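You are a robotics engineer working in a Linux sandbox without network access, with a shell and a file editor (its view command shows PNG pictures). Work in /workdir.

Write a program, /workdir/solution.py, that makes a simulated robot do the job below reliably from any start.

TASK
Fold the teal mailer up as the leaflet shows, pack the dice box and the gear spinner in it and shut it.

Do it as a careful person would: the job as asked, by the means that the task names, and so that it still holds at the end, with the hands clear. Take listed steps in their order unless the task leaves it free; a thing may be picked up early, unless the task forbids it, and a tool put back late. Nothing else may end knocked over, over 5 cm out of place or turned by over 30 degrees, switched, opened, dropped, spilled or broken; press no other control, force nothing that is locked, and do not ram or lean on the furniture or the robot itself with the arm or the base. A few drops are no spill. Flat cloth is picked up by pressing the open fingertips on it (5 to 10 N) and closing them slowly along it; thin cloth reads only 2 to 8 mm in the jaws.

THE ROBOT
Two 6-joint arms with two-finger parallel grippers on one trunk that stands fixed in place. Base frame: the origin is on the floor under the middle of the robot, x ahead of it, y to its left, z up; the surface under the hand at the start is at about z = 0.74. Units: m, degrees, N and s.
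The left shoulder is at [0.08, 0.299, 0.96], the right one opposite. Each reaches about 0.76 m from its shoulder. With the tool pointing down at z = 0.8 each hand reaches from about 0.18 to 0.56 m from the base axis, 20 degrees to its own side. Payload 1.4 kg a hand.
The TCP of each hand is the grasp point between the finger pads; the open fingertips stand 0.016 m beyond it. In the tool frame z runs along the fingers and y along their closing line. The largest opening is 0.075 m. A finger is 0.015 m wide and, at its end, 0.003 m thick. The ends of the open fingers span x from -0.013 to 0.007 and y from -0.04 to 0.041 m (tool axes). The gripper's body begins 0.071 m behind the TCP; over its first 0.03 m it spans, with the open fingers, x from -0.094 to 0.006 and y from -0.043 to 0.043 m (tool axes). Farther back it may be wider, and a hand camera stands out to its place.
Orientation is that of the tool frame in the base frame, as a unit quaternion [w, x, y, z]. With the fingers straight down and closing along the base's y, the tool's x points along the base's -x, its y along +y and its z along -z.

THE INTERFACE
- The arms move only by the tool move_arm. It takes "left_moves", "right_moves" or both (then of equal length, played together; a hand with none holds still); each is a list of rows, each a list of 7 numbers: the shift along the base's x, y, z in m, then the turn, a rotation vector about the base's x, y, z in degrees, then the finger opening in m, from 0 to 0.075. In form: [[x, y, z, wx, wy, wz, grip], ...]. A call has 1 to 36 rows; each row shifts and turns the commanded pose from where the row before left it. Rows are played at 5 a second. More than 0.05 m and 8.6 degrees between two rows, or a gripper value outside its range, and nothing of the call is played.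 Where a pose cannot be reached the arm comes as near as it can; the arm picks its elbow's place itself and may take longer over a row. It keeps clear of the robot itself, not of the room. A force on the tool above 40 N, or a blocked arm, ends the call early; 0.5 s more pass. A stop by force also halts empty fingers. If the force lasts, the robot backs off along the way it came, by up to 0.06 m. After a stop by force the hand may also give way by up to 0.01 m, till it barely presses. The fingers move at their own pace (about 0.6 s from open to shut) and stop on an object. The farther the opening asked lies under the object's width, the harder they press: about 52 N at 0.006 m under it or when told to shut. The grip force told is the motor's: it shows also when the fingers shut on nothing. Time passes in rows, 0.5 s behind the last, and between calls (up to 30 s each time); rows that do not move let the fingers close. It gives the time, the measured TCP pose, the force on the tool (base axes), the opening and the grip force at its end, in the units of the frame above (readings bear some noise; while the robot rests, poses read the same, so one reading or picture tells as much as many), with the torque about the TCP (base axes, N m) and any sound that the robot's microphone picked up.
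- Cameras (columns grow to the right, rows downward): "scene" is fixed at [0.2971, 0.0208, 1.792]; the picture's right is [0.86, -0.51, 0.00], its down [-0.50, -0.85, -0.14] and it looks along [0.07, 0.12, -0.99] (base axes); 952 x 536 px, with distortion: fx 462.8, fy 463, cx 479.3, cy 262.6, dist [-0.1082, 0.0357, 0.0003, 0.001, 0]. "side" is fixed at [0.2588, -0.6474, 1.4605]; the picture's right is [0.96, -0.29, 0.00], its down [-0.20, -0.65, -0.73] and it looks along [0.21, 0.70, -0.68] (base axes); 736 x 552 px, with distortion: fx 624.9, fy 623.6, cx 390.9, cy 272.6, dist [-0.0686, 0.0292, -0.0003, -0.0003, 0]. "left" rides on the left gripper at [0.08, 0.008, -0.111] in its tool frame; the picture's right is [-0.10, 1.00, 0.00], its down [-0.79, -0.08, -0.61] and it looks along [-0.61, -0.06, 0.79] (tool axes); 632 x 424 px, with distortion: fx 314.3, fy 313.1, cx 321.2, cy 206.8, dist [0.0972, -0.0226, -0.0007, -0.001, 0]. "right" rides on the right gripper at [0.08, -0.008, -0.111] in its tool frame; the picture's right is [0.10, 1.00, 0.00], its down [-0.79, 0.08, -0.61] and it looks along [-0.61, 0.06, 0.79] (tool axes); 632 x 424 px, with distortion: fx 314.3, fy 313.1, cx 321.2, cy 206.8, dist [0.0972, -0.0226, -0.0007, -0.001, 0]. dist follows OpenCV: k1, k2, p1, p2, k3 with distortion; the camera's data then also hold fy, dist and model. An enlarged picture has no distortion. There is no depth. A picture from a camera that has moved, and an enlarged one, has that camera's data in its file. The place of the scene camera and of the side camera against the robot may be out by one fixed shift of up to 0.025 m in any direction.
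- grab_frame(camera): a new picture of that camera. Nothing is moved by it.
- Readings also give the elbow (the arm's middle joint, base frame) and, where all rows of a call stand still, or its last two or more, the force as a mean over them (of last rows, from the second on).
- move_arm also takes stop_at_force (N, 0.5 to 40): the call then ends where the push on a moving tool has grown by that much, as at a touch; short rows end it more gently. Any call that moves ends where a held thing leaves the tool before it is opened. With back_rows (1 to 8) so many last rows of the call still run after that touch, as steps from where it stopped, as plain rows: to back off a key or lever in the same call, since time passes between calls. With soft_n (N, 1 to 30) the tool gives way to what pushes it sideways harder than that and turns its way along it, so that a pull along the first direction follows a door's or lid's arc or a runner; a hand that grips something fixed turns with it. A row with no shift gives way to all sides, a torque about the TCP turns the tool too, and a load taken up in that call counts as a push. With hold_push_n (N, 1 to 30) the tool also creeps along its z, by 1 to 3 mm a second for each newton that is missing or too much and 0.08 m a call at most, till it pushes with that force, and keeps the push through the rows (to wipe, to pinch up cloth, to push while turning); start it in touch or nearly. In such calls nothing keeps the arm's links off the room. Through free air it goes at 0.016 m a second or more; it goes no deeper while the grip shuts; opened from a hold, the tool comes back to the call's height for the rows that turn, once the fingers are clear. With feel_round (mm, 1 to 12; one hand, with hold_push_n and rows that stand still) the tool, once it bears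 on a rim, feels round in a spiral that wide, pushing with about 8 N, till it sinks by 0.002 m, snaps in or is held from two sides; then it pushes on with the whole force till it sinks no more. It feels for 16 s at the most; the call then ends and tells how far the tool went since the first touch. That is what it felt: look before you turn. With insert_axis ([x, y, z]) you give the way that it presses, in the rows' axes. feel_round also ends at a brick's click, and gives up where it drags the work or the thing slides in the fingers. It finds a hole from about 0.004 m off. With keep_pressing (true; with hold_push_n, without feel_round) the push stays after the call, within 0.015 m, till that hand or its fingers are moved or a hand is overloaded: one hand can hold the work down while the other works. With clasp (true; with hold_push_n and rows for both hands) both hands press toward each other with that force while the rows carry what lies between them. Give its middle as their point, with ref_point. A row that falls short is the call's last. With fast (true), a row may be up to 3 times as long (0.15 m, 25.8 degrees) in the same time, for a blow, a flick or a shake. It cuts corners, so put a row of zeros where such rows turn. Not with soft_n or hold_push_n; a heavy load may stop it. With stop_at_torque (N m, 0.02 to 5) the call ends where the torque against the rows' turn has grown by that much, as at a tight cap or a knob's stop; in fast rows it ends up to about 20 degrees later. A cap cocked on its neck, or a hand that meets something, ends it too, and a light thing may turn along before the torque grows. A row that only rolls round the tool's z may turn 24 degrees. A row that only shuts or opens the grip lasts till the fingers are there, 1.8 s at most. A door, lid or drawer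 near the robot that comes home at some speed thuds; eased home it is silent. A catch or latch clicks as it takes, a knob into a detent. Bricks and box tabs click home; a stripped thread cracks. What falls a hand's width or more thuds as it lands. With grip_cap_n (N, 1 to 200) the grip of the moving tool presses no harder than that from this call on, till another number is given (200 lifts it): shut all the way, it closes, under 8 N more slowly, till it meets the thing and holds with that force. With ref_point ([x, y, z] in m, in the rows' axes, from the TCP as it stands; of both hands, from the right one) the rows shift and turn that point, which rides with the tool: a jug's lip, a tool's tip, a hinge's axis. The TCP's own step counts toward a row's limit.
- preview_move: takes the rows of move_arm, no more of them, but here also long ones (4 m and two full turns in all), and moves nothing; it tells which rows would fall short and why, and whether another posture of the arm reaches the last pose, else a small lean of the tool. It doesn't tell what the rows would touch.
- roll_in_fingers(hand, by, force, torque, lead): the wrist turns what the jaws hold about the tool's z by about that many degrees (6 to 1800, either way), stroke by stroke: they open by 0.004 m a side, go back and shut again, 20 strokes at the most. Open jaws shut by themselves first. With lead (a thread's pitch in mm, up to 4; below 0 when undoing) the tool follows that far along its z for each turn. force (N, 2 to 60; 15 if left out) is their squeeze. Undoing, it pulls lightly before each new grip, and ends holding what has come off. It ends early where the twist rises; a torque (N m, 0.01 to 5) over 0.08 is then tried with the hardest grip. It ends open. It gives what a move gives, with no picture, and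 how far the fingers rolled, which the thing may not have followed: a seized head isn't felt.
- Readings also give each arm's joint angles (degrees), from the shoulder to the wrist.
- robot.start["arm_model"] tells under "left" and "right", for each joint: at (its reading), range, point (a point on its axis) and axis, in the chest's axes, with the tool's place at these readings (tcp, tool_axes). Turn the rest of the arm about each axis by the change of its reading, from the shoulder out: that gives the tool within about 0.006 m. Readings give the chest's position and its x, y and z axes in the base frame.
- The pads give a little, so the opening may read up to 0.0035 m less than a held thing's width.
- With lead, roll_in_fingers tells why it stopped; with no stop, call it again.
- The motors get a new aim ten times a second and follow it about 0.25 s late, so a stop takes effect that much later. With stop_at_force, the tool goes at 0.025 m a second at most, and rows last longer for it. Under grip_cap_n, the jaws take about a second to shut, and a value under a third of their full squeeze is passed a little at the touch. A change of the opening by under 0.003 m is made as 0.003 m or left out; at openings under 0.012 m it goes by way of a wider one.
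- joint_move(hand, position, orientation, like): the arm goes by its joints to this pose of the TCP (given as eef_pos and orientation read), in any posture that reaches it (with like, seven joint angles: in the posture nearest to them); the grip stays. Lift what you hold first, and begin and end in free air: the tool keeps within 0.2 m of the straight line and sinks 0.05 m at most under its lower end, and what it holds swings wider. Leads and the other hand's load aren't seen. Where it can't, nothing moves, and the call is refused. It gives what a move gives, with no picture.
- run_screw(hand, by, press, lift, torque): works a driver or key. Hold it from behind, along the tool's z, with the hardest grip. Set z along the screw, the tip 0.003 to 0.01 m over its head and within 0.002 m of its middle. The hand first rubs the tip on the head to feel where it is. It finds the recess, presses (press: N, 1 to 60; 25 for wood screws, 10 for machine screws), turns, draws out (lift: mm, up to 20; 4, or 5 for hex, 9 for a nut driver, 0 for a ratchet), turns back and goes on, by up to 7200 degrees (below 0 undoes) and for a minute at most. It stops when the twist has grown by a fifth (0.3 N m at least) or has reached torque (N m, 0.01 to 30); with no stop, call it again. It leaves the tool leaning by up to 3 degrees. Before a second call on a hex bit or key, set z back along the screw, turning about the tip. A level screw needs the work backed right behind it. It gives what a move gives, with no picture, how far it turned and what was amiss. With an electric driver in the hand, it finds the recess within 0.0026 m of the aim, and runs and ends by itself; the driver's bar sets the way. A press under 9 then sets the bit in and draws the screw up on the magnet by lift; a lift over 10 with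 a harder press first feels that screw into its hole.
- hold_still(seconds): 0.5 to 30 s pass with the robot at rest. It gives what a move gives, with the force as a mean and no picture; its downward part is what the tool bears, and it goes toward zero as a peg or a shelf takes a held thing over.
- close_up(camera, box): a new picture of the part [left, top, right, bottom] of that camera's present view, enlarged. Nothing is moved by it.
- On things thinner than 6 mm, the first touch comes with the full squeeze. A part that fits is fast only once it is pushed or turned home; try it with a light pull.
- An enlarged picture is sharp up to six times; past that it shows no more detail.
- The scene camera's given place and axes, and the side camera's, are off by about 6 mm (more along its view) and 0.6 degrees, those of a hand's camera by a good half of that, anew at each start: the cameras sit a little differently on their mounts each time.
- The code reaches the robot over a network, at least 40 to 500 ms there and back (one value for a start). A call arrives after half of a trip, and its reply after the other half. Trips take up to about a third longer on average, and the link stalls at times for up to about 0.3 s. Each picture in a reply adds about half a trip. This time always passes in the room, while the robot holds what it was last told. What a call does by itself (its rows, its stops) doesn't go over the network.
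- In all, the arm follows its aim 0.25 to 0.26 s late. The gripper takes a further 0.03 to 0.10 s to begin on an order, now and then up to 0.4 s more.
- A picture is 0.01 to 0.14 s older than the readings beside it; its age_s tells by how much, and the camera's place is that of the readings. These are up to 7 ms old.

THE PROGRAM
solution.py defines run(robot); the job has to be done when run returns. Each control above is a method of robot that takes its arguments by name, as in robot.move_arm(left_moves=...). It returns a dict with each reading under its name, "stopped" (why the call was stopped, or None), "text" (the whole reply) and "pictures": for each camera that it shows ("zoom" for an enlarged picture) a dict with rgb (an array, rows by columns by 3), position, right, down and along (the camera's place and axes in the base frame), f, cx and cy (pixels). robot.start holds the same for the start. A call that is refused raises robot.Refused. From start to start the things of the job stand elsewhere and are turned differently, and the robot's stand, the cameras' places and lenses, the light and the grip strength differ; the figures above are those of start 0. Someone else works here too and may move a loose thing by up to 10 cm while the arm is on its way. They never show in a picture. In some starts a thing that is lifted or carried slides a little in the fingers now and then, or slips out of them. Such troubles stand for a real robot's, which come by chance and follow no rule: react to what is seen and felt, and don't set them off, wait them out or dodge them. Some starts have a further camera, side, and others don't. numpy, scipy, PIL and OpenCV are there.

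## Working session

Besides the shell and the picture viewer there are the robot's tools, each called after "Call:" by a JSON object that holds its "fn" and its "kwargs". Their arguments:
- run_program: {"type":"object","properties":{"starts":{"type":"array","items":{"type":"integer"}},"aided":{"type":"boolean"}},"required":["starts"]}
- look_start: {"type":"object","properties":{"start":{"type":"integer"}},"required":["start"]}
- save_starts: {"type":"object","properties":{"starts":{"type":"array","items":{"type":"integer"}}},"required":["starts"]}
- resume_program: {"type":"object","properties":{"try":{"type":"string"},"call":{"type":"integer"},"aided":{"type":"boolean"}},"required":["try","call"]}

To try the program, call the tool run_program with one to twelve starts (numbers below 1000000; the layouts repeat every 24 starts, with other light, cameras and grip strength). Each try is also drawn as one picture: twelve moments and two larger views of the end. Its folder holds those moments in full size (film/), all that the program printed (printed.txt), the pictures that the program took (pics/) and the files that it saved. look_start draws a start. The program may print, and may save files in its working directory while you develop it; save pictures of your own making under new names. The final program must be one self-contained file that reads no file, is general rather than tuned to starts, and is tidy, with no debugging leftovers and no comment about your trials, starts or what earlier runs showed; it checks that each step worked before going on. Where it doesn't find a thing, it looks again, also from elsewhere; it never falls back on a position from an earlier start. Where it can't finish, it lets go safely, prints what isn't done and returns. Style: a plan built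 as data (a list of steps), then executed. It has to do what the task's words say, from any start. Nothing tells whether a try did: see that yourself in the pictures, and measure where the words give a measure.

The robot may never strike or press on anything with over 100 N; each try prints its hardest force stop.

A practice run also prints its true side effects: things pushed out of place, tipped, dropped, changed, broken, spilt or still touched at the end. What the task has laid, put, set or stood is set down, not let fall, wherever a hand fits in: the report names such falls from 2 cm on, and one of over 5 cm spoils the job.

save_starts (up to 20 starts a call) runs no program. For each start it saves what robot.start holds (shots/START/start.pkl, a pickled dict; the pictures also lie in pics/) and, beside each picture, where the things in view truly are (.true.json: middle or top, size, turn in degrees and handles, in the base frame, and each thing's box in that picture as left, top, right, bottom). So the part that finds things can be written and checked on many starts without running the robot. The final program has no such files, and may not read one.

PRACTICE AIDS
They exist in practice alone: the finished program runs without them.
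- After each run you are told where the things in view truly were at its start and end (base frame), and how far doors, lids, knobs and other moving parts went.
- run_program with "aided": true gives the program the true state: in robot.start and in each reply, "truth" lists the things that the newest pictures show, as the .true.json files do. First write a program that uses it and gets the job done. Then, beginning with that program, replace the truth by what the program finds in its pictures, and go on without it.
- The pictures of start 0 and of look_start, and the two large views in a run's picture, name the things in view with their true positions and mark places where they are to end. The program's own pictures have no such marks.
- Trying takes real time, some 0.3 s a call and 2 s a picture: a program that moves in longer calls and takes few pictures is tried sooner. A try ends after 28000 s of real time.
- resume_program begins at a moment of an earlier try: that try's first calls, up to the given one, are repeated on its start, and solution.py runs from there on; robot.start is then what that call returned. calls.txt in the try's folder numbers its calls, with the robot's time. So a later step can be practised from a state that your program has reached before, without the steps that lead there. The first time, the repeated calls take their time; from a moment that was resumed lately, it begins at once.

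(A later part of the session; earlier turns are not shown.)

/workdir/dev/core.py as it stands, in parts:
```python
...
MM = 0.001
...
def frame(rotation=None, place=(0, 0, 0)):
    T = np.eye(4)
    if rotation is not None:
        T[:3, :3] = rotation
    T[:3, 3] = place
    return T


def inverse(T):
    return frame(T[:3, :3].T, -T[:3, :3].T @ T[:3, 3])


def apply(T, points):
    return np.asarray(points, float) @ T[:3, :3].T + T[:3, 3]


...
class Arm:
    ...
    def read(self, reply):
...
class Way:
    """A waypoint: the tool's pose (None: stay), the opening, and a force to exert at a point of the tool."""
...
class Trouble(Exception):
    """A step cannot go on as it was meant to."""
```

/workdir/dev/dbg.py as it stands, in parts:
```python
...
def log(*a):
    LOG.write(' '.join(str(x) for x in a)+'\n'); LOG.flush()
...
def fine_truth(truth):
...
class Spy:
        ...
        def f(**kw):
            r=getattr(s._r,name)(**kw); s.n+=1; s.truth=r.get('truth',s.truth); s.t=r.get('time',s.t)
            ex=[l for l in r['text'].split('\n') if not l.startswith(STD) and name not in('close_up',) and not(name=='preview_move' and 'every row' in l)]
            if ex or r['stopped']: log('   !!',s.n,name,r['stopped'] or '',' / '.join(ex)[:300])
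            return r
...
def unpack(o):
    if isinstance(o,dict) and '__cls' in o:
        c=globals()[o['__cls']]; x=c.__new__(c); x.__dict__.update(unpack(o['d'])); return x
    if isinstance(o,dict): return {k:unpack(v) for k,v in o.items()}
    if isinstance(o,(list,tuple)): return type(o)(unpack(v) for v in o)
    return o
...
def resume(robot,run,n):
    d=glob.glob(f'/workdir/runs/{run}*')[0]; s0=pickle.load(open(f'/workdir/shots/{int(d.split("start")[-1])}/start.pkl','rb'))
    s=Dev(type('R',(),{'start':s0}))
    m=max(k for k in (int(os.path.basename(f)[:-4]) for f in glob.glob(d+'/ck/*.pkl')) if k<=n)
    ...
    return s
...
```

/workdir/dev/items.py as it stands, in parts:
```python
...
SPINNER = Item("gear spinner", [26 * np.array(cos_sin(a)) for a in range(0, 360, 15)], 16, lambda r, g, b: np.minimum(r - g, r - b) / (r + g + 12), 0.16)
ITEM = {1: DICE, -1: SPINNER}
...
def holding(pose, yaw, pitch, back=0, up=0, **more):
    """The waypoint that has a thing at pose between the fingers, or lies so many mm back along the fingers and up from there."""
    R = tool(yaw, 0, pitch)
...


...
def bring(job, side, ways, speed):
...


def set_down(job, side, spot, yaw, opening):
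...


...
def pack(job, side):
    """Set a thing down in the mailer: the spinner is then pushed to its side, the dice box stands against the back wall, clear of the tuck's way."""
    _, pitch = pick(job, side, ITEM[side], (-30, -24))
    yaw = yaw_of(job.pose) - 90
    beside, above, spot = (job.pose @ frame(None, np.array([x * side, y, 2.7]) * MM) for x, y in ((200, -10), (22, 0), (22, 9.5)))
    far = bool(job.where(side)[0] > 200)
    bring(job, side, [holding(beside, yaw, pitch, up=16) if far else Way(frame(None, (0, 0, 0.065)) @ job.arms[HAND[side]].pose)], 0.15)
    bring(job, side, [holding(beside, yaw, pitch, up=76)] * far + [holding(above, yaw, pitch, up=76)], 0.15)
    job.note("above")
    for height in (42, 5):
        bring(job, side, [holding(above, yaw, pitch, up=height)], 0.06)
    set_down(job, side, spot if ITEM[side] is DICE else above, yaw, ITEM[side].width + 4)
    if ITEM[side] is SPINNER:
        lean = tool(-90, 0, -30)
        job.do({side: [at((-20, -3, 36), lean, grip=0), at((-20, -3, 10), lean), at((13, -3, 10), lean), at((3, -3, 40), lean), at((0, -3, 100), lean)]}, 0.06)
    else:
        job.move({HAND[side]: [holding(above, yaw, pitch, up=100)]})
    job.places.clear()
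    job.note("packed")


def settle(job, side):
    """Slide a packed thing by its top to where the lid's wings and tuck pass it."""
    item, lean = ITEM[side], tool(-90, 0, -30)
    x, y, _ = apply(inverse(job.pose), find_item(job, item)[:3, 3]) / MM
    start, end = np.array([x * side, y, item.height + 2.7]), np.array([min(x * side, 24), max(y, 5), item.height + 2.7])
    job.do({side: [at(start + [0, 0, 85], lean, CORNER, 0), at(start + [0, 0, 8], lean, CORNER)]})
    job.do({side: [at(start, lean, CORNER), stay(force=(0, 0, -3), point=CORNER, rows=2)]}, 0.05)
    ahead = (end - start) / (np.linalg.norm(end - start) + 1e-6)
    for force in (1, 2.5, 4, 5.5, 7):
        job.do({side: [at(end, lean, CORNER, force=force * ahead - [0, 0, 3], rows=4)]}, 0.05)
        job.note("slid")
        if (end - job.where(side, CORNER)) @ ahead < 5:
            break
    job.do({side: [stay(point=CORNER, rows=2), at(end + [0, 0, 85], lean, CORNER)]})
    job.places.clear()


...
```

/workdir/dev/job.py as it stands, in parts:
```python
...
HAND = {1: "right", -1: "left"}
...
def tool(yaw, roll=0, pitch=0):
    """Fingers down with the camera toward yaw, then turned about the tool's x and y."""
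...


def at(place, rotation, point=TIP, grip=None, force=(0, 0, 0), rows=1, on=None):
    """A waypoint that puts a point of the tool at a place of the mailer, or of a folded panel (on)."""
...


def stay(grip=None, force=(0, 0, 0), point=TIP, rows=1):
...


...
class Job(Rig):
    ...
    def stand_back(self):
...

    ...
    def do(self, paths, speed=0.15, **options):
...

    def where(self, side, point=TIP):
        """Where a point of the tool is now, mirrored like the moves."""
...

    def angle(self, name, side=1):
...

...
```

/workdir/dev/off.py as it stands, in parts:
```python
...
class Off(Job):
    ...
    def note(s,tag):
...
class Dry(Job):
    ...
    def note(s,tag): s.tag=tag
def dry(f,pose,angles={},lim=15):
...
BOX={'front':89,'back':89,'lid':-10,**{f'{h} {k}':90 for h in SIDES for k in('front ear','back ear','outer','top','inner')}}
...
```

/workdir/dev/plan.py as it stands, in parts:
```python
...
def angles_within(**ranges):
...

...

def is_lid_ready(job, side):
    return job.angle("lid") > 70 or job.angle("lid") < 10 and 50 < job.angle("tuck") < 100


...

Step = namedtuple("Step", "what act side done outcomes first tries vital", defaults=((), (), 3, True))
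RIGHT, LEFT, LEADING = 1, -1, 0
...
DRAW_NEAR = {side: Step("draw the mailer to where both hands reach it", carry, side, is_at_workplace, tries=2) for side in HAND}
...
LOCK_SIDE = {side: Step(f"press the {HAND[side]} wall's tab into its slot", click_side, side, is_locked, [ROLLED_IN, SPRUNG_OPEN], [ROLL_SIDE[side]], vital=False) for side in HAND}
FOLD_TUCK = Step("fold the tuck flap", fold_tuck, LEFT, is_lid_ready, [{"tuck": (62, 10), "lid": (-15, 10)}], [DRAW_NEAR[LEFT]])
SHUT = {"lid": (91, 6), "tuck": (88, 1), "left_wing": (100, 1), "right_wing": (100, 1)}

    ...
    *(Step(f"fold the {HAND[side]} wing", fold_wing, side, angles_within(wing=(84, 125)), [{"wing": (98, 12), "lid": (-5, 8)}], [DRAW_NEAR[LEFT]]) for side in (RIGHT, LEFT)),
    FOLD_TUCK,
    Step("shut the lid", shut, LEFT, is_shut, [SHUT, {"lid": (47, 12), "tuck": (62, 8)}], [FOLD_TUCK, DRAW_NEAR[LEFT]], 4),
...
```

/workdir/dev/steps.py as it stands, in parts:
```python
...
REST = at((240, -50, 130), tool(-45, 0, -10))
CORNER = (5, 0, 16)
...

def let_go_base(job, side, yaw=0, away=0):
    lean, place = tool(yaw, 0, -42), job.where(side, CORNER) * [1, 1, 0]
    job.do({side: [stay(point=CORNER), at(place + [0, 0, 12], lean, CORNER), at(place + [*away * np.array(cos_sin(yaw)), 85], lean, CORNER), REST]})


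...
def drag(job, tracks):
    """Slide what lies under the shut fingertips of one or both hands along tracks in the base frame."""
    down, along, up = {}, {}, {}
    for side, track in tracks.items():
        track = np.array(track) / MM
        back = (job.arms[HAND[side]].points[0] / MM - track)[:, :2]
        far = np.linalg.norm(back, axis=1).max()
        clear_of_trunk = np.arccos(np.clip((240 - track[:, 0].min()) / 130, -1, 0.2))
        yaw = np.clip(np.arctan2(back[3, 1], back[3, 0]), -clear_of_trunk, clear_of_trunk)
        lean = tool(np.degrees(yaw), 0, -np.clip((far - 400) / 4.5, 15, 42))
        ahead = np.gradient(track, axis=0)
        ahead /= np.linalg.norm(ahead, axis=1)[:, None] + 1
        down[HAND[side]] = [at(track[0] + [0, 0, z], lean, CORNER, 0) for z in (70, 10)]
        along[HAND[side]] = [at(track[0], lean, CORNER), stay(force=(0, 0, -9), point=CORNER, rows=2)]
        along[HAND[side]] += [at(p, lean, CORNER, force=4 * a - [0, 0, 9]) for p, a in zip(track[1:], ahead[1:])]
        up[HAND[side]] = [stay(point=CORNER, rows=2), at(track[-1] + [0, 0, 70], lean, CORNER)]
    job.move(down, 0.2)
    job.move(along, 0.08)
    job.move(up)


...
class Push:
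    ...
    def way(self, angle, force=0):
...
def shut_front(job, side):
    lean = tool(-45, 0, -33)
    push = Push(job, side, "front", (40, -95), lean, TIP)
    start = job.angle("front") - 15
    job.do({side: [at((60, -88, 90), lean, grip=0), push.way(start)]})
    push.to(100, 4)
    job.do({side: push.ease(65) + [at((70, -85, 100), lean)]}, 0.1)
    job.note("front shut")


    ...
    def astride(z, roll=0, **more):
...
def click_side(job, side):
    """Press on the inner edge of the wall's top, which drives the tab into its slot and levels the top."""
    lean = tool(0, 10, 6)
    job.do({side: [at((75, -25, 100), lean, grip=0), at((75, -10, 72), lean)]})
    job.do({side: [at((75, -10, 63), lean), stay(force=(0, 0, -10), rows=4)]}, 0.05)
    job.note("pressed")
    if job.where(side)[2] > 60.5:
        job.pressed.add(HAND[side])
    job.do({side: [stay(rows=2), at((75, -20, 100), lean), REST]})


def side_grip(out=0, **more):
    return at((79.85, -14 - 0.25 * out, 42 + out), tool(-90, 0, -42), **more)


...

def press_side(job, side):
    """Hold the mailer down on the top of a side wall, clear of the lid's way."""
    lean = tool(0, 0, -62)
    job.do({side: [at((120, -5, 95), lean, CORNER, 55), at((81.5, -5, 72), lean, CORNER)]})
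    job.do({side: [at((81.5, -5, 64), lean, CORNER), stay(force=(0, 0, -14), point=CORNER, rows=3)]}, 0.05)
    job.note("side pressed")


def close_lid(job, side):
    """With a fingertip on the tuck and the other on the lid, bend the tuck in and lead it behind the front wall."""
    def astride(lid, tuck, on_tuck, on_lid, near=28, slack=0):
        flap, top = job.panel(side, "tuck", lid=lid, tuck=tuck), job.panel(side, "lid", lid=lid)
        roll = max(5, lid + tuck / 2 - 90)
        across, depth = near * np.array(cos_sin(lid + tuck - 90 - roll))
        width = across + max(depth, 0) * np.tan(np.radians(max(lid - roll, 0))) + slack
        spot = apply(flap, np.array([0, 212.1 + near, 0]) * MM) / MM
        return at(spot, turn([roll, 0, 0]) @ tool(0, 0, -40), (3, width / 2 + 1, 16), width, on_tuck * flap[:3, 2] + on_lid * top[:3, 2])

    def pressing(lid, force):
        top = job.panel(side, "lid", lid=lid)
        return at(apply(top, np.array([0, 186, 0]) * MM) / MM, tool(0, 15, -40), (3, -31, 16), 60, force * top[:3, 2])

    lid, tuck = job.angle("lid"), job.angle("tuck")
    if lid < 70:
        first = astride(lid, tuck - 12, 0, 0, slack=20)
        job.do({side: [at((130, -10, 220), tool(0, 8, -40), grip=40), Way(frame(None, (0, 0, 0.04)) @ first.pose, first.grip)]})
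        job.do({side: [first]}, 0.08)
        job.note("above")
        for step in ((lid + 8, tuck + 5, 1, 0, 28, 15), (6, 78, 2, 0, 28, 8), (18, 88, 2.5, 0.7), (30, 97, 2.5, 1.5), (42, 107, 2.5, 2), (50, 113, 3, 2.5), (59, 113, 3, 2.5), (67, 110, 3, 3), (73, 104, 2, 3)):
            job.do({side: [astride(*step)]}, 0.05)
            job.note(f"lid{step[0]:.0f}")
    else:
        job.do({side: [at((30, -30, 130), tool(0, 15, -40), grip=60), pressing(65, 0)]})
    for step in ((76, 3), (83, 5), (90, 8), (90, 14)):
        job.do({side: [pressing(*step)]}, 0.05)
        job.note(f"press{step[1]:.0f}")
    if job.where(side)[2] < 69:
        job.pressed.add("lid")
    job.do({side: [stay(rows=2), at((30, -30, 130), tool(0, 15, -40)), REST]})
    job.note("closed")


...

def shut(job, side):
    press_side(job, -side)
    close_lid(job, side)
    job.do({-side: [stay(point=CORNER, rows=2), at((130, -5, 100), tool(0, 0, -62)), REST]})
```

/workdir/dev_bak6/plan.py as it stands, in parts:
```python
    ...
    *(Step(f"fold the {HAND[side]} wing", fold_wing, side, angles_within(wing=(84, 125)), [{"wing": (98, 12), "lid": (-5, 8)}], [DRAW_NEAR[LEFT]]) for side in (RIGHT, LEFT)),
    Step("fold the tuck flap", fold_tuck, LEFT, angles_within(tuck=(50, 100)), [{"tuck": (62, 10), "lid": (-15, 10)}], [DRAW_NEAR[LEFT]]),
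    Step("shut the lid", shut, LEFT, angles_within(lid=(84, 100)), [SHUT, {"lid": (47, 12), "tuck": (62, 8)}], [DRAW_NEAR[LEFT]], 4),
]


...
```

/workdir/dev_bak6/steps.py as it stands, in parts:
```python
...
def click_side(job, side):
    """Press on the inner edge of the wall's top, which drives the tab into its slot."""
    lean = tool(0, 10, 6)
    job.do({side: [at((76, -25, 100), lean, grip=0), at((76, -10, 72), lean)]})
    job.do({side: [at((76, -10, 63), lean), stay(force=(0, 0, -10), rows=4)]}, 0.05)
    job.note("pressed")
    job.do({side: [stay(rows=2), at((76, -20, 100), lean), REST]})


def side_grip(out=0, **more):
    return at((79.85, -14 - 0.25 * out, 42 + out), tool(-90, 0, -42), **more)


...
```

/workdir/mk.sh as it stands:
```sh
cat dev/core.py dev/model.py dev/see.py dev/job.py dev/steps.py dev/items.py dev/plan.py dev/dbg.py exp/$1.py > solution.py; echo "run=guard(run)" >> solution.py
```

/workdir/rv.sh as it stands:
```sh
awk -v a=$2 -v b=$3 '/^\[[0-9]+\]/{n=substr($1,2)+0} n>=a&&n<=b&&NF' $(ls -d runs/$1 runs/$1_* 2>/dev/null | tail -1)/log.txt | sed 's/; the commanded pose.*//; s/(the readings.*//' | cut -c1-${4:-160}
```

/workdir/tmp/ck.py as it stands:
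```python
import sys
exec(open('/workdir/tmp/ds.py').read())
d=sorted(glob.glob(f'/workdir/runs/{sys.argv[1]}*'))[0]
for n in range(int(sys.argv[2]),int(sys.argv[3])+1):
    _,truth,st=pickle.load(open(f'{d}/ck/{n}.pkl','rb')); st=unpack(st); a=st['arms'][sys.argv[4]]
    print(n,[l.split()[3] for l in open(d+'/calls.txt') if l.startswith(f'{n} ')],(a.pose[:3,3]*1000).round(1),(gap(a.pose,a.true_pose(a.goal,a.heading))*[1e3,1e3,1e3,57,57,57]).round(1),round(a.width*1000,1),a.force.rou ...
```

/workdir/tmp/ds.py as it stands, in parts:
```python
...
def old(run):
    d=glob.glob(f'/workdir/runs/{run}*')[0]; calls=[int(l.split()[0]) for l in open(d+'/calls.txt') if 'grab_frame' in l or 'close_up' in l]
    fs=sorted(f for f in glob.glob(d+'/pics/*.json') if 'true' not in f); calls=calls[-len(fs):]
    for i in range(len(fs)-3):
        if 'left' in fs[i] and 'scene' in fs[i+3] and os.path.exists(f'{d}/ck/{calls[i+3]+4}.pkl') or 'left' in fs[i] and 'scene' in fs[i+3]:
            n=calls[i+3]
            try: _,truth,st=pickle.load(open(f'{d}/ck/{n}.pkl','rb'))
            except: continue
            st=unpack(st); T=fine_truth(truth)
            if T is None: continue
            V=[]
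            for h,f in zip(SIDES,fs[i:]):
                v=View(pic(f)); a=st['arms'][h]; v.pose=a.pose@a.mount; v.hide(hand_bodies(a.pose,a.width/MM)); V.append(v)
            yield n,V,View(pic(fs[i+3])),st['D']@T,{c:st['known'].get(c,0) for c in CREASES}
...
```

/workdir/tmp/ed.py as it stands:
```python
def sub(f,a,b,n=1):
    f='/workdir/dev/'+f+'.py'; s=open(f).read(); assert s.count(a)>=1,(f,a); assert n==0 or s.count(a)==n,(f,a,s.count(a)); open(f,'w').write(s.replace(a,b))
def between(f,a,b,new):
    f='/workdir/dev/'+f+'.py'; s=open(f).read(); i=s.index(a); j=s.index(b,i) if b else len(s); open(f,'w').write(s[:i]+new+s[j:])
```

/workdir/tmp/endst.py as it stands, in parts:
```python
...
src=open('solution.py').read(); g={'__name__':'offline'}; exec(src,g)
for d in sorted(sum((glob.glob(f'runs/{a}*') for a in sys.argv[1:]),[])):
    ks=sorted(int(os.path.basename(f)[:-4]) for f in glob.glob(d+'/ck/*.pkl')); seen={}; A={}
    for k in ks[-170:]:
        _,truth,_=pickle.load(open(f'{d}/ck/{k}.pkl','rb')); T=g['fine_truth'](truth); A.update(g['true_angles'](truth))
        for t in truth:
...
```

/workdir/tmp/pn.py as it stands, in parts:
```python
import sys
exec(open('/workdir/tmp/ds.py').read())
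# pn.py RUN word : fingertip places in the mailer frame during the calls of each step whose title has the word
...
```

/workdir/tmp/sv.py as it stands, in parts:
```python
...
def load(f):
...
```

```bash
cd /workdir && sh rv.sh 062_start11 455 520 150 | grep -v "== draw\|carried" | head -32; sh rv.sh 062_start11 568 580 130; for s in 7 9 10 11 12; do grep -B1 -A1 "s pressed:" runs/062_start$s/log.txt | grep " pressed:" | cut -c1-110; done
```

```text
[455] 750s item at 19 -4:  | d0,-1,0 [[21.0, -5.0], [-44.0, -3.0]]
[457] 750s item reaches 71 -29:  | d0,-1,0 [[21.0, -5.0], [-44.0, -3.0]]
[457] == slide the gear spinner clear of the lid's flaps
[460] 757s slid:  | d0,-1,0 L(27,8,22) F(-4,-2,3) w0 [[22.0, -5.0], [-26.0, 3.0]]
[465] 762s SEE 431,-2,-85 lt=94(-6) li=85(+7) rt=79(+9) ri=100(-8)
[467] 762s item reaches 53 -23:  | d0,-2,0 [[23.0, -5.0], [-26.0, 3.0]]
[469] 762s item reaches 43 -48:  | d0,-2,0 [[23.0, -5.0], [-26.0, 3.0]]
[469] == slide the dice box clear of the lid's flaps
[472] 769s slid:  | d-2,6,4 R(19,6,24) F(2,-3,3) w0 [[23.0, -4.0], [-26.0, 3.0]]
[477] 772s SEE 438,1,-81 lt=94(-6) li=85(+7) rt=79(+9) ri=100(-8)
[479] 772s item reaches 49 -48:  | d0,-2,0 [[23.0, -4.0], [-26.0, 3.0]]
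[479] == slide the dice box clear of the lid's flaps
[482] 781s slid:  | d-2,7,5 R(23,9,24) F(1,-2,2) w0 [[22.0, -5.0], [-26.0, 3.0]]
[487] 785s SEE 446,5,-76 lt=94(-6) li=85(+7) rt=79(+9) ri=100(-8)
[489] 785s item reaches 42 -48:  | d-1,-1,0 R(217,-155,294) F(-2,-2,-1) w75 [[22.0, -5.0], [-26.0, 3.0]]
[489] == slide the dice box clear of the lid's flaps
[492] 792s slid:  | d-2,5,2 R(17,7,24) F(1,-3,2) w0 [[22.0, -5.0], [-27.0, 3.0]]
[497] 795s SEE 451,7,-74 lt=94(-6) li=85(+7) rt=79(+9) ri=100(-8)
[499] 795s item reaches 43 -49:  | d0,-1,0 R(212,-164,293) F(-3,-2,-3) w75 [[23.0, -4.0], [-27.0, 3.0]]
== TROUBLE not done: slide the dice box clear of the lid's flaps
[507] 809s SEE 424,-5,-90 lt=94(-6) li=85(+7) rt=79(+9) ri=100(-8)
[507] == fold the right wing
[510] 816s side held: li=86 | d0,-2,0 L(81,-16,42) F(-2,-4,16) w9
[512] 821s gripped: rw=15 lid=-10 | d0,-2,0[(1, 0)] R(99,54,119) F(2,-1,1) w2
[513] 826s twisted: rw=111 | d0,-1,0 R(60,36,125) F(2,-2,0) w2
[514] 829s let go: rw=55 lid=-9 | d0,-1,0 R(106,4,168) F(0,1,-1) w35
[515] 832s behind:  | d0,-1,0 R(107,57,121) F(-1,-3,1) w40
[516] 835s round: rw=168 | d0,0,0[(1, 0)] R(31,59,119) F(2,-2,0) w12
[518] 840s flat: rw=172 | d0,-1,0[(1, 0)]
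[519] 844s wing:  | d0,-1,0
[568] 949s lid73: tuck=104 lid=68 | d0,14,1 L(-5,-24,84) F(0,0,4) w36
[569] 950s press3: tuck=98 lid=81 | d-2,-3,6 L(-2,-55,71) F(0,1,1) w60
[570] 951s press5:  | d-2,-3,6
[571] 952s press8: tuck=95 lid=83 | d3,3,7 L(-7,-49,69) F(-3,-3,13) w60
[572] 953s press14:  | d3,3,7
[573] 957s closed: back=89 | d3,3,7
[580] 964s SEE 433,-6,-82 lid=83(+3) tuck=96(-7) lt=93(-5) li=86(+6) rt=77(+11) ri=102(-10)
DONE
[350] 641s pressed: rt=83 ri=96 | d0,0,0 R(74,-12,61) F(0,0,10) w0
[410] 783s pressed: lt=94 li=86 front=89 back=89 rt=84 | d0,0,0 L(73,-12,63) F(0,0,10) w0
[323] 532s pressed: rt=89 ri=91 | d0,-1,0 R(72,-11,61) F(1,0,10) w0
[374] 649s pressed: lt=95 li=84 front=89 rt=88 | d0,-1,0[(1, 0)] L(72,-10,62) F(-1,-1,10) w0
[346] 630s pressed: rt=86 ri=94 | d-1,0,0[(1, 0)] R(71,-11,62) F(-3,1,10) w0
[406] 767s pressed: lt=94 li=85 | d-1,0,0 L(71,-10,65) F(0,-1,11) w0
[336] 541s pressed: rt=79 ri=100 back=82 lbe=88 | d0,-1,0 R(71,-11,63) F(2,-2,10) w0
[343] 560s pressed:  | d0,0,0 R(70,-13,63) F(-1,-1,9) w0
[350] 579s pressed: rt=80 ri=99 | d1,-1,0
[410] 691s pressed: lt=95 li=84 rt=79 | d0,-1,0 L(72,-10,61) F(-2,-1,11) w0
[370] 610s pressed: rt=84 ri=95 front=88 | d0,-2,0[(1, 0)] R(71,-12,62) F(-2,0,10) w0
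[438] 760s pressed: lt=95 li=84 | d0,-1,0[(1, 0)] L(71,-11,61) F(1,1,11) w0
```

```bash
cd /workdir && sh rv.sh 062_start11 318 356 120 | grep -v "rolled"; echo; sh rv.sh 062_start7 298 320 150; python3 tmp/ck.py 062_start7 305 310 right;  sh rv.sh 062_start12 326 333 150; sh rv.sh 062_start8 113 130 150
```

```text
   !! 323 move_arm stopped in row 1 (right hand): the held thing left the tool
[325] 505s shut: ri=105 ro=90 rt=75 front=82 back=88 | d5,3,1[(1, 1)] R(82,-8,26) F(2,-3,4) w8
[326] 508s slid: rfe=90 ri=103 rt=77 | d5,3,1 R(83,-10,18) F(2,-1,14) w9 [[446.0, -24.0], [-465.0, -1.0]]
[327] 511s side: rt=76 | d5,2,1[(1, 0)]
[334] 518s SEE 432,-9,-89 front=82 back=87 lfe=90 rfe=89 rbe=89 ro=90 rt=76(+12) ri=103(-11)
[334] == press the right wall's tab into its slot
[336] 541s pressed: rt=79 ri=100 back=82 lbe=88 | d0,-1,0 R(71,-11,63) F(2,-2,10) w0
[341] 546s SEE 432,-9,-89 back=82 rt=79(+9) ri=100(-8)
[341] == press the right wall's tab into its slot
[343] 560s pressed:  | d0,0,0 R(70,-13,63) F(-1,-1,9) w0
[348] 565s SEE 432,-10,-89 rt=80(+8) ri=99(-7)
[348] == press the right wall's tab into its slot
   !! 350 move_arm  heard: click
[350] 579s pressed: rt=80 ri=99 | d1,-1,0
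[355] 583s SEE 431,-10,-88 front=88 back=88 rt=80(+8) ri=99(-7)
[355] == draw the mailer to where both hands reach it

[300] 520s table at -2.8: ri=13 lfe=92 | d0,1,0 R(191,-25,23) F(1,0,4) w75 L(22,2,8) F(-1,-1,17) w0
[301] 522s under [200.4 -22.9  -2.2]:  | d0,1,0 R(171,-23,24) F(0,2,-1) w75
[302] 524s up: ri=15 rt=2 ro=51 | d0,1,0 R(98,2,75) F(6,-3,6) w75
63>67 f2.0 r64; 81>88 f1.3 r64; 102>101 f1.0 r64; 104>103 f1.1 r64; 
[307] 532s stop: lfe=91 front=68 ro=102 rfe=133 rbe=116 | d0,1,0 R(42,2,91) F(3,-2,4) w75
[308] 535s rest: rfe=94 rbe=93 ro=56 | d0,1,0 R(146,-11,139) F(0,1,-1) w75
   !! 309 move_arm stopped in row 10 (right hand): the force on the tool passed its limit at 40 N 
[310] == TROUBLE stopped in row 10 (right hand): the force on the tool passed its limit at 40 N 
[318] 550s SEE 423,-8,-89 front=70 back=56 lfe=88 lbe=90 ro=55
[318] == fold the right wall up and roll it in
73>87 f2.0 r50; 100>87 f1.0 r45; 100>89 f2.9 r46; 100>93 f4.0 r46; 100>93 f4.0 r46; 
305 ['move_arm'] [417.6 -63.7 842.4] [ 2.3 -0.1  9.4  1.4 -0.3 -0.3] 74.8 [-3. -3.  4.]
306 ['move_arm'] [417.5 -61.5 842.1] [ 2.3 -0.1  9.6  1.4 -0.5 -0.2] 74.8 [-2. -3.  4.]
307 ['hold_still'] [417.5 -61.5 842.1] [ 2.3 -0.1  9.6  1.4 -0.5 -0.2] 74.8 [-2. -3.  4.]
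308 ['move_arm'] [ 405.1 -165.1  891. ] [-0.5  0.1 -1.7  0.1 -0.2  0.1] 74.8 [ 1.  0. -1.]
309 ['move_arm'] [331.8 -60.2 805.9] [-4.6 -4.1 16.   0.7  0.4 -0.2] 0.0 [-1.  0.  1.]
310 ['move_arm'] [332.  -60.4 805.8] [ 0.2 -0.2 -0.  -0.1 -0.1 -0.1] 0.0 [ 0. -0.  1.]
[327] 512s stop: front=68 ro=102 rfe=134 rbe=118 | d-1,-1,0 R(42,0,94) F(3,-2,3) w75
[328] 515s rest: rfe=94 rbe=92 ro=56 | d-1,-1,0 R(147,-12,141) F(-1,0,-1) w75
   !! 329 move_arm stopped in row 10 (right hand): the force on the tool passed its limit at 40 N 
[330] == TROUBLE stopped in row 10 (right hand): the force on the tool passed its limit at 40 N 
[121] 187s SEE 381,51,-66 
[121] == turn the flat mailer toward the hands
   !! 123 move_arm stopped in row 3 (right hand): the force on the tool passed its limit at 40 N 
[123] == TROUBLE stopped in row 3 (right hand): the force on the tool passed its limit at 40 N 
```

```bash
cd /workdir && cat > tmp/lz.py <<'E'
import sys
exec(open('/workdir/tmp/ds.py').read())
for d in sorted(sum((glob.glob(f'runs/{a}*') for a in sys.argv[1:]),[])):
    L=[l for l in open(d+'/log.txt') if ' press14' in l]
    if not L: continue
    n=int(L[-1][1:L[-1].index(']')]); _,truth,st=pickle.load(open(f'{d}/ck/{n}.pkl','rb')); st=unpack(st); a=st['arms']['left']; X=inverse(st['pose'])@a.pose; b=inverse(st['pose'])@st['arms']['right'].pose
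    P=np.array([apply(X,np.array([x,s*a.width/2/MM,16])*MM)/MM for s in(1,-1) for x in(5,-5)]); p=P[P[:,2].argmin()]
    print(d[5:],p.round(1),'holder',(apply(b,np.array([5,0,16])*MM)/MM).round(1),round(st['known']['lid']))
E
python3 tmp/lz.py 059 061 062; sh rv.sh 062_start11 440 450 120
```

```text
059_start1 [ -5.2 -84.3  51.4] holder [111.9 -38.2  12.9] 92
059_start2 [ -4.  -85.7  49.1] holder [111.5 -37.8  12.7] 92
059_start3 [ -5.  -84.   48.3] holder [85.8 -7.6 58.8] 92
059_start4 [  0.6 -81.3  53. ] holder [82.1 -3.2 62.1] 92
059_start5 [  2.3 -69.6  61.2] holder [81.9 -7.8 59.4] 81
059_start6 [ -8.  -84.4  47.8] holder [113.8 -42.6  10.5] 92
061_start5 [ -4.6 -82.6  52.6] holder [113.  -45.9  10.5] 92
062_start10 [ -4.9 -85.6  50.3] holder [113.1 -46.3   9.6] 92
062_start11 [  2.3 -75.7  55.8] holder [110.8 -33.7  12.9] 83
062_start12 [ -6.  -86.   46.8] holder [85.6 -5.  59.8] 92
062_start7 [ -8.6 -86.3  49.9] holder [111.5 -36.8  13.2] 92
062_start8 [ -3.3 -87.2  50.4] holder [83.2 -7.7 59.3] 92
062_start9 [ -5.7 -83.1  48.3] holder [86.  -6.4 56.1] 92
[444] 741s above:  | d0,-2,0 R(22,2,89) F(2,-2,0) w45
[447] 744s down:  | d-1,7,5 R(18,9,14) F(1,-2,4) w45
[449] 747s packed:  | d-1,7,5 R(22,2,111) F(1,0,-1) w50
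```

```bash
cd /workdir && for r in 062_start10 062_start7 062_start9; do awk '/== shut the lid/{f=1} f' runs/$r/log.txt | grep -E "^\[" | sed -E 's/^\[[0-9]+\] [0-9]+s //; s/L\([^)]*\) F\([^)]*\) w[0-9]+//; s/w55//' | cut -c1-75 | head -13 | tr '\n' ';'; echo; echo; done
```

```text
[520] == shut the lid;side pressed: rt=84 | d-1,0,0 R(109,-43,16) F(0,1,0) ;above: tuck=66 | d-1,0,0 ;lid-7: tuck=77 lid=-7 back=91 | d-1,0,0 ;lid6: tuck=85 lid=8 | d-1,0,0 ;lid18: tuck=91 lid=21 | d-1,0,0 ;lid30: tuck=96 lid=28 | d-1,0,0 ;lid42: tuck=106 lid=39 | d-1,1,0 ;lid50: tuck=109 lid=51 | d-1,5,0 R(109,-45,14) F(0,0,2)  ;lid59: tuck=106 lid=61 | d-2,9,0 ;lid67: tuck=105 lid=68 | d-3,12,0 ;lid73: tuck=103 lid=72 | d-3,12,0 ;press3: tuck=95 lid=84 | d-5,4,2 ;

[555] == shut the lid;side pressed:  | d0,0,0 R(108,-35,18) F(0,-2,1) ;above: tuck=67 | d0,0,0 ;lid-8: tuck=76 lid=-9 back=90 | d0,0,0 ;lid6: tuck=84 lid=6 | d0,0,0 ;lid18: tuck=91 lid=20 | d0,0,0 ;lid30: tuck=96 lid=28 | d0,0,0 ;lid42: tuck=106 lid=35 | d0,0,0 ;lid50: tuck=114 lid=47 | d1,5,1 ;lid59: tuck=112 lid=57 | d1,8,1 ;lid67: tuck=108 lid=65 | d-2,11,0 ;lid73: tuck=104 lid=68 | d-2,10,0 ;press3: tuck=99 lid=79 | d-2,-2,-5 ;

[490] == shut the lid;side pressed: rt=87 tuck=63 | d0,-1,0 R(83,-6,61) F(1,-2,13) ;above: tuck=66 | d0,-1,0 ;lid-4: tuck=76 lid=-5 | d0,-1,0 ;lid6: tuck=86 lid=6 back=91 | d0,-1,0 ;lid18: tuck=91 lid=20 | d0,-1,0 ;lid30: tuck=97 lid=28 | d0,-1,0 ;lid42: tuck=103 lid=38 | d0,-1,0 ;lid50: tuck=111 lid=52 | d0,-1,0 ;lid59: lid=63 | d0,-1,0 ;lid67: tuck=108 lid=73 | d0,0,0 ;lid73: tuck=99 lid=79 | d0,0,0 ;press3: tuck=97 lid=82 | d0,0,0 ;
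```

```bash
cd /workdir && cat > tmp/hz.py <<'E'
import sys
exec(open('/workdir/tmp/ds.py').read())
for d in sorted(sum((glob.glob(f'runs/{a}*') for a in sys.argv[1:]),[])):
    L=[l for l in open(d+'/log.txt') if 'side pressed' in l]
    if not L: continue
    n=int(L[0][1:L[0].index(']')]); o=[]
    for k in (n-1,n):
        _,truth,st=pickle.load(open(f'{d}/ck/{k}.pkl','rb')); st=unpack(st); T=fine_truth(truth); b=inverse(st['D']@T)@st['arms']['right'].pose
        o+=[(apply(b,np.array([5,0,16])*MM)/MM).round(1)]
    print(d[5:],*o)
E
python3 tmp/hz.py 059 062
```

```text
059_start1 [79.9 -3.4 76.8] [110.7 -37.6  13.5]
059_start2 [82.7 -3.9 75. ] [111.9 -37.2  12.7]
059_start3 [81.6 -6.2 75.1] [86.4 -7.7 59.3]
059_start4 [79.9 -2.1 73.2] [82.  -2.6 62.3]
059_start5 [79.1 -3.3 75.8] [82.6 -6.8 60.5]
059_start6 [82.8 -2.9 76.7] [114.  -41.1  12.2]
062_start10 [84.1 -4.  73. ] [114.  -44.2  11. ]
062_start11 [84.3 -5.4 72.9] [110.8 -31.4  14.2]
062_start12 [80.7 -3.7 75.4] [84.6 -3.9 60.8]
062_start7 [83.2 -6.2 73.5] [111.7 -37.1  13.8]
062_start8 [78.9 -5.9 69.5] [81.4 -7.  59.2]
062_start9 [79.4 -5.5 72. ] [86.  -5.7 56.3]
```

```bash
cd /workdir && cat > tmp/e1.py <<'E'
exec(open('tmp/ed.py').read())
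between('steps','def press_side','def close_lid','''def press_side(job, side):
    """Hold the mailer down on the top of a side wall, clear of the lid's way."""
    lean = tool(0, 0, -62)
    job.do({side: [at((120, -5, 95), lean, CORNER, 55), at((79, -5, 85), lean, CORNER), at((79, -5, 70), lean, CORNER)]})
    job.do({side: [at((79, -5, 60.5), lean, CORNER, rows=2), stay(force=(0, 0, -14), point=CORNER, rows=3)]}, 0.05)
    job.note("side pressed")
    if job.where(side, CORNER)[2] < 55:
        raise Trouble(f"the {HAND[side]} hand has slipped off the wall")


def unpress_side(job, side):
    job.do({side: [stay(point=CORNER, rows=2), at((82, -5, 75), tool(0, 0, -62), CORNER), at((130, -5, 100), tool(0, 0, -62)), REST]})


''')
between('steps','def shut(job','','''def shut(job, side):
    press_side(job, -side)
    close_lid(job, side)
    unpress_side(job, -side)


def press_lid(job, side):
    """Press on the lid near its crease and near its tuck: it is home if both lie level."""
    lean, heights = tool(-20, 0, -30), []
    job.do({side: [at((20, 0, 130), lean, grip=0)]})
    for y in (35, -35):
        job.do({side: [stay(), at((0, y, 90), lean)]})
        job.do({side: [at((0, y, 62), lean), stay(force=(0, 0, -10), rows=4)]}, 0.05)
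        heights.append(job.where(side)[2])
        job.do({side: [stay(rows=2), at((0, y, 90), lean)]})
    job.note(f"heights {np.round(heights, 1)}")
    if heights[1] < heights[0] + 3.5:
        job.pressed.add("lid")
    job.do({side: [REST]})
''')
sub('steps','''    if job.where(side)[2] < 69:
        job.pressed.add("lid")
''','')
between('steps','    if lid < 70:','    for step in ((76, 3)','''    first = astride(lid, tuck - 12, 0, 0, slack=20)
    job.do({side: [at((130, -10, 220), tool(0, 8, -40), grip=40), Way(frame(None, (0, 0, 0.04)) @ first.pose, first.grip)]})
    job.do({side: [first]}, 0.08)
    job.note("above")
    for step in ((lid + 8, tuck + 5, 1, 0, 28, 15), (6, 78, 2, 0, 28, 8), (18, 88, 2.5, 0.7), (30, 97, 2.5, 1.5), (42, 107, 2.5, 2), (50, 113, 3, 2.5), (59, 113, 3, 2.5), (67, 110, 3, 3), (73, 104, 2, 3)):
        job.do({side: [astride(*step)]}, 0.05)
        job.note(f"lid{step[0]:.0f}")
''')
sub('steps','((76, 3), (83, 5), (90, 8), (90, 14))','((76, 3), (83, 5), (90, 8))')
between('steps','    job.do({side: [at((75, -25, 100), lean, grip=0)','def side_grip','''    job.do({side: [at((76, -25, 100), lean, grip=0), at((76, -10, 72), lean)]})
    job.do({side: [at((76, -10, 61), lean), stay(force=(0, 0, -20), rows=6)]}, 0.05)
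    job.note("pressed")
    if job.where(side)[2] > 58:
        job.pressed.add(HAND[side])
    job.do({side: [stay(rows=3), at((76, -20, 100), lean), REST]})


''')
sub('steps','''    start = job.angle("front") - 15
    job.do({side: [at((60, -88, 90), lean, grip=0), push.way(start)]})''','''    job.do({side: [at((60, -98, 90), lean, grip=0), push.way(48)]})''')
sub('steps','along[HAND[side]] = [at(track[0], lean, CORNER), stay','along[HAND[side]] = [at(track[0], lean, CORNER, rows=3), stay')
between('items','    beside, above, spot =','    if ITEM[side] is SPINNER:','''    beside, above, spot = (job.pose @ frame(None, np.array([x * side, y, 2.7]) * MM) for x, y in ((200, -10), (22, 4), (22, 7)))
    far = bool(job.where(side)[0] > 200)
    bring(job, side, [holding(beside, yaw, pitch, up=16) if far else Way(frame(None, (0, 0, 0.065)) @ job.arms[HAND[side]].pose)], 0.15)
    bring(job, side, [holding(beside, yaw, pitch, up=76)] * far + [holding(above, yaw, pitch, up=76)], 0.15)
    job.note("above")
    for height in (42, 5):
        bring(job, side, [holding(spot, yaw, pitch, up=height)], 0.06)
    set_down(job, side, spot, yaw, ITEM[side].width + 4)
''')
sub('items','at((-20, -3, 36), lean, grip=0), at((-20, -3, 10), lean), at((13, -3, 10), lean), at((3, -3, 40), lean), at((0, -3, 100), lean)','at((-20, 4, 36), lean, grip=0), at((-20, 4, 10), lean), at((12, 4, 10), lean), at((3, 4, 40), lean), at((0, 0, 100), lean)')
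sub('items','''    job.do({side: [at(start + [0, 0, 85]''','''    press_side(job, -side)
    job.do({side: [at(start + [0, 0, 85]''')
sub('items','''at(end + [0, 0, 85], lean, CORNER)]})
''','''at(end + [0, 0, 85], lean, CORNER), REST]})
    unpress_side(job, -side)
''')
between('plan','def is_lid_ready','Step = namedtuple','')
between('plan','FOLD_TUCK = ','SHUT = {','')
between('plan','    FOLD_TUCK,',']\n\n\ndef let_go','''    Step("fold the tuck flap", fold_tuck, LEFT, angles_within(tuck=(50, 100)), [{"tuck": (62, 10), "lid": (-15, 10)}], [DRAW_NEAR[LEFT]]),
    Step("shut the lid", shut, LEFT, angles_within(lid=(75, 100)), [SHUT, {"lid": (47, 12), "tuck": (62, 8)}], [DRAW_NEAR[LEFT]], 4),
    Step("press the lid home", press_lid, LEFT, lambda job, side: "lid" in job.pressed and job.angle("lid") > 80, [SHUT]),
''')
E
python3 tmp/e1.py; cat > tmp/d3.py <<'E'
exec(open('/workdir/dev/off.py').read())
Dry.anchor=lambda s:None
def clamp(job,side,way,t=0): job.do({side:[way,stay(0)]})
def go(f,side,pose,angles={}):
    print(f.__name__,end=' '); dry(lambda j:(j.__dict__.update(pressed=set()),j.stand_back(),j.m.clear(),f(j,side),j.stand_back()),pose,angles,8)
for P in ((.409,0,-90),(.432,.02,-86),(.409,-.02,-94)):
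    go(shut_front,1,P,{'front':68,'back':72}); go(press_lid,-1,P,{**BOX,'lid':91}); go(shut,-1,P,{**BOX,'tuck':62})
E
python3 tmp/d3.py 2>&1 | cut -c1-200
cat > exp/g2.py <<'E'
def run(robot):
    j=resume(robot,'062_start11',457); j.places.clear()
    go(j,'slide the gear')
E
sh mk.sh g2
```

```text
shut_front (0.409, 0, -90) body:25>0 
press_lid (0.409, 0, -90)  
shut (0.409, 0, -90)  
shut_front (0.432, 0.02, -86)  
press_lid (0.432, 0.02, -86)  
shut (0.432, 0.02, -86)  
shut_front (0.409, -0.02, -94) body:11>0 
press_lid (0.409, -0.02, -94)  
shut (0.409, -0.02, -94)  
```

Call:
{"fn": "resume_program", "kwargs": {"try": "062_start11", "call": 457, "aided": true}}

```text
start 11: the program ran to its end; ended at 982 s after 121 calls; force stops 0; side effects: none; picture: runs/063_start11/film.png
truly, at the start (base frame, m): teal mailer middle [0.5, 0.029, 0.741], turned -3.0 degrees; dice box middle [0.413, -0.27, 0.749], turned -66.0 degrees; teal mailer inside top [0.5, 0.033, 0.743], turned -3.0 degrees; gear spinner middle [0.453, 0.357, 0.748], turned 97.0 degrees; teal mailer left inner wall middle [0.319, 0.039, 0.741], turned to -0.0 degrees (shut 90.0, open 0.0); teal mailer left back ear middle [0.402, 0.115, 0.741], turned to 0.0 degrees (shut 90.0, open 0.0); teal mailer left wall top middle [0.352, 0.037, 0.741], turned to -0.0 degrees (shut 90.0, open 0.0); teal mailer left outer wall middle [0.386, 0.035, 0.741], turned to -0.0 degrees (shut 90.0, open 0.0); teal mailer left lid wing middle [0.415, 0.196, 0.741], turned to 0.0 degrees (shut 90.0, open 0.0); teal mailer left front ear middle [0.393, -0.046, 0.741], turned to -0.0 degrees (shut 90.0, open 0.0); teal mailer back wall middle [0.505, 0.111, 0.741], turned to -0.0 degrees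 (shut 90.0, open 0.0); teal mailer front wall middle [0.495, -0.053, 0.741], turned to 0.0 degrees (shut 90.0, open 0.0); teal mailer lid middle [0.509, 0.191, 0.741], turned to -0.0 degrees (shut 90.0, open 0.0); teal mailer tuck flap middle [0.513, 0.268, 0.741], turned to -0.0 degrees (shut 90.0, open 0.0); teal mailer right back ear middle [0.607, 0.104, 0.741], turned to 0.0 degrees (shut 90.0, open 0.0); teal mailer right front ear middle [0.598, -0.057, 0.741], turned to -0.0 degrees (shut 90.0, open 0.0)
truly, at the end (base frame, m): teal mailer middle [0.415, 0.003, 0.741], turned -90.0 degrees; dice box middle [0.417, -0.022, 0.752], turned -7.0 degrees; teal mailer inside top [0.419, 0.003, 0.743], turned -90.0 degrees; gear spinner middle [0.424, 0.028, 0.751], turned 65.0 degrees; teal mailer right wall top middle [0.416, -0.078, 0.803], turned to 77.6 degrees (shut 90.0, open 0.0); teal mailer left wall top middle [0.415, 0.083, 0.802], turned to 93.6 degrees (shut 90.0, open 0.0); teal mailer right front ear middle [0.386, -0.077, 0.771], turned to 89.8 degrees (shut 90.0, open 0.0); teal mailer left front ear middle [0.386, 0.083, 0.771], turned to 89.4 degrees (shut 90.0, open 0.0); teal mailer right outer wall middle [0.416, -0.081, 0.772], turned to 89.7 degrees (shut 90.0, open 0.0); teal mailer left outer wall middle [0.415, 0.086, 0.772], turned to 89.6 degrees (shut 90.0, open 0.0); teal mailer right inner wall middle [0.416, -0.074, 0.774], turned to 101.6 degrees (shut 90.0, open 0.0); teal mailer right lid wing middle [0.417, -0.066, 0.778], turned to 99.6 degrees (shut 90.0, open 0.0); teal mailer left inner wall middle [0.415, 0.079, 0.772], turned to 85.8 degrees (shut 90.0, open 0.0); teal mailer left lid wing middle [0.416, 0.071, 0.778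], turned to 99.5 degrees (shut 90.0, open 0.0); teal mailer right back ear middle [0.444, -0.077, 0.77], turned to 89.7 degrees (shut 90.0, open 0.0); teal mailer left back ear middle [0.443, 0.083, 0.77], turned to 89.5 degrees (shut 90.0, open 0.0)
truly, parts that move: teal mailer left inner wall turns from 90 (shut) to 0 (open) degrees: -0 at the start, -0.2 to 110.3 on the way, 85.8 at the end; teal mailer left back ear turns from 90 (shut) to 0 (open) degrees: 0 at the start, -0.8 to 151.5 on the way, 89.5 at the end; teal mailer left wall top turns from 90 (shut) to 0 (open) degrees: -0 at the start, -0 to 98.6 on the way, 93.6 at the end; teal mailer left outer wall turns from 90 (shut) to 0 (open) degrees: -0 at the start, -0.1 to 90.4 on the way, 89.6 at the end; teal mailer left lid wing turns from 90 (shut) to 0 (open) degrees: 0 at the start, 0 to 172 on the way, 99.5 at the end; teal mailer left front ear turns from 90 (shut) to 0 (open) degrees: -0 at the start, -3.1 to 163.1 on the way, 89.4 at the end; teal mailer back wall turns from 90 (shut) to 0 (open) degrees: -0 at the start, -0 to 134.8 on the way, 91.2 at the end; teal mailer front wall turns from 90 (shut) to 0 (open) degrees: 0 at the start, 0 to 136.1 on the way, 89.2 at the end
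```

```bash
cd /workdir && sh rv.sh 063 457 495 130 | grep -v "SEE\|carried" | head -20; awk '/== shut the lid/{f=1} f' runs/063*/log.txt | grep -E "^\[|DONE|FAIL|CRASH" | sed -E 's/^\[[0-9]+\] [0-9]+s //; s/L\([^)]*\) F\([^)]*\) w[0-9]+//; s/w55//' | cut -c1-75 | tr '\n' ';'
```

```text
[459] 0s item reaches 71 -29:  | d0,-1,0 [[21.0, -5.0], [-44.0, -3.0]]
[459] == slide the gear spinner clear of the lid's flaps
[461] 756s side pressed:  | d0,-1,0 R(80,-4,63) F(1,-2,16) w55
[464] 762s slid:  | d0,-1,0 L(27,11,22) F(-3,-2,4) w0 [[26.0, -5.0], [-22.0, 6.0]]
[472] 771s item reaches 49 -19:  | d0,-1,0 [[26.0, -4.0], [-22.0, 7.0]]
[474] 771s item reaches 54 -49:  | d0,-1,0 [[26.0, -4.0], [-22.0, 7.0]]
[474] == slide the dice box clear of the lid's flaps
[476] 776s side pressed:  | d0,-1,0 L(78,-4,67) F(0,-1,15) w55
[479] 782s slid:  | d0,-1,0 R(25,5,23) F(2,-3,2) w0 [[24.0, 0.0], [-24.0, 8.0]]
[480] 784s slid:  | d0,-1,0 R(22,16,24) F(1,-1,0) w0 [[25.0, 2.0], [-24.0, 8.0]]
[488] 792s item reaches 48 -40:  | d0,-1,0[(1, 0)] [[24.0, 2.0], [-25.0, 8.0]]
[488] == draw the mailer to where both hands reach it
[543] == shut the lid;side pressed: tuck=65 | d0,-1,0 R(78,-6,65) F(3,-1,16) ;above: tuck=70 | d0,-1,0 ;lid-8: tuck=79 lid=-8 | d0,-1,0 ;lid6: tuck=87 lid=8 | d0,-1,0 ;lid18: tuck=93 lid=24 | d0,-1,0 ;lid30: tuck=101 lid=30 | d0,-1,0 ;lid42: tuck=109 lid=38 | d0,-1,0 ;lid50: tuck=114 lid=50 | d0,-1,0 ;lid59: lid=60 | d0,-1,0 ;lid67: lid=67 | d0,-1,0 ;lid73: tuck=109 lid=71 | d0,-1,0 ;press3: tuck=98 lid=81 | d0,-1,0 ;press5: tuck=88 lid=92 | d0,-1,0 ;press8:  | d0,-1,0;closed: back=91 | d0,-1,0;SEE 424,-3,-91 lid=92(-6) tuck=88 lt=94(-5) li=86(+6) rt=78(+11) ri=102(-10;[565] == press the lid home;heights [65.7 62.9]:  | d0,0,0 ;SEE 424,-3,-91 lid=92(-6) lt=94(-5) li=86(+6)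 rt=78(+11) ri=102(-10);DONE;
```

```bash
cd /workdir && sh mk.sh g1 && cp -r dev dev_bak7
```

```text
(no output)
```

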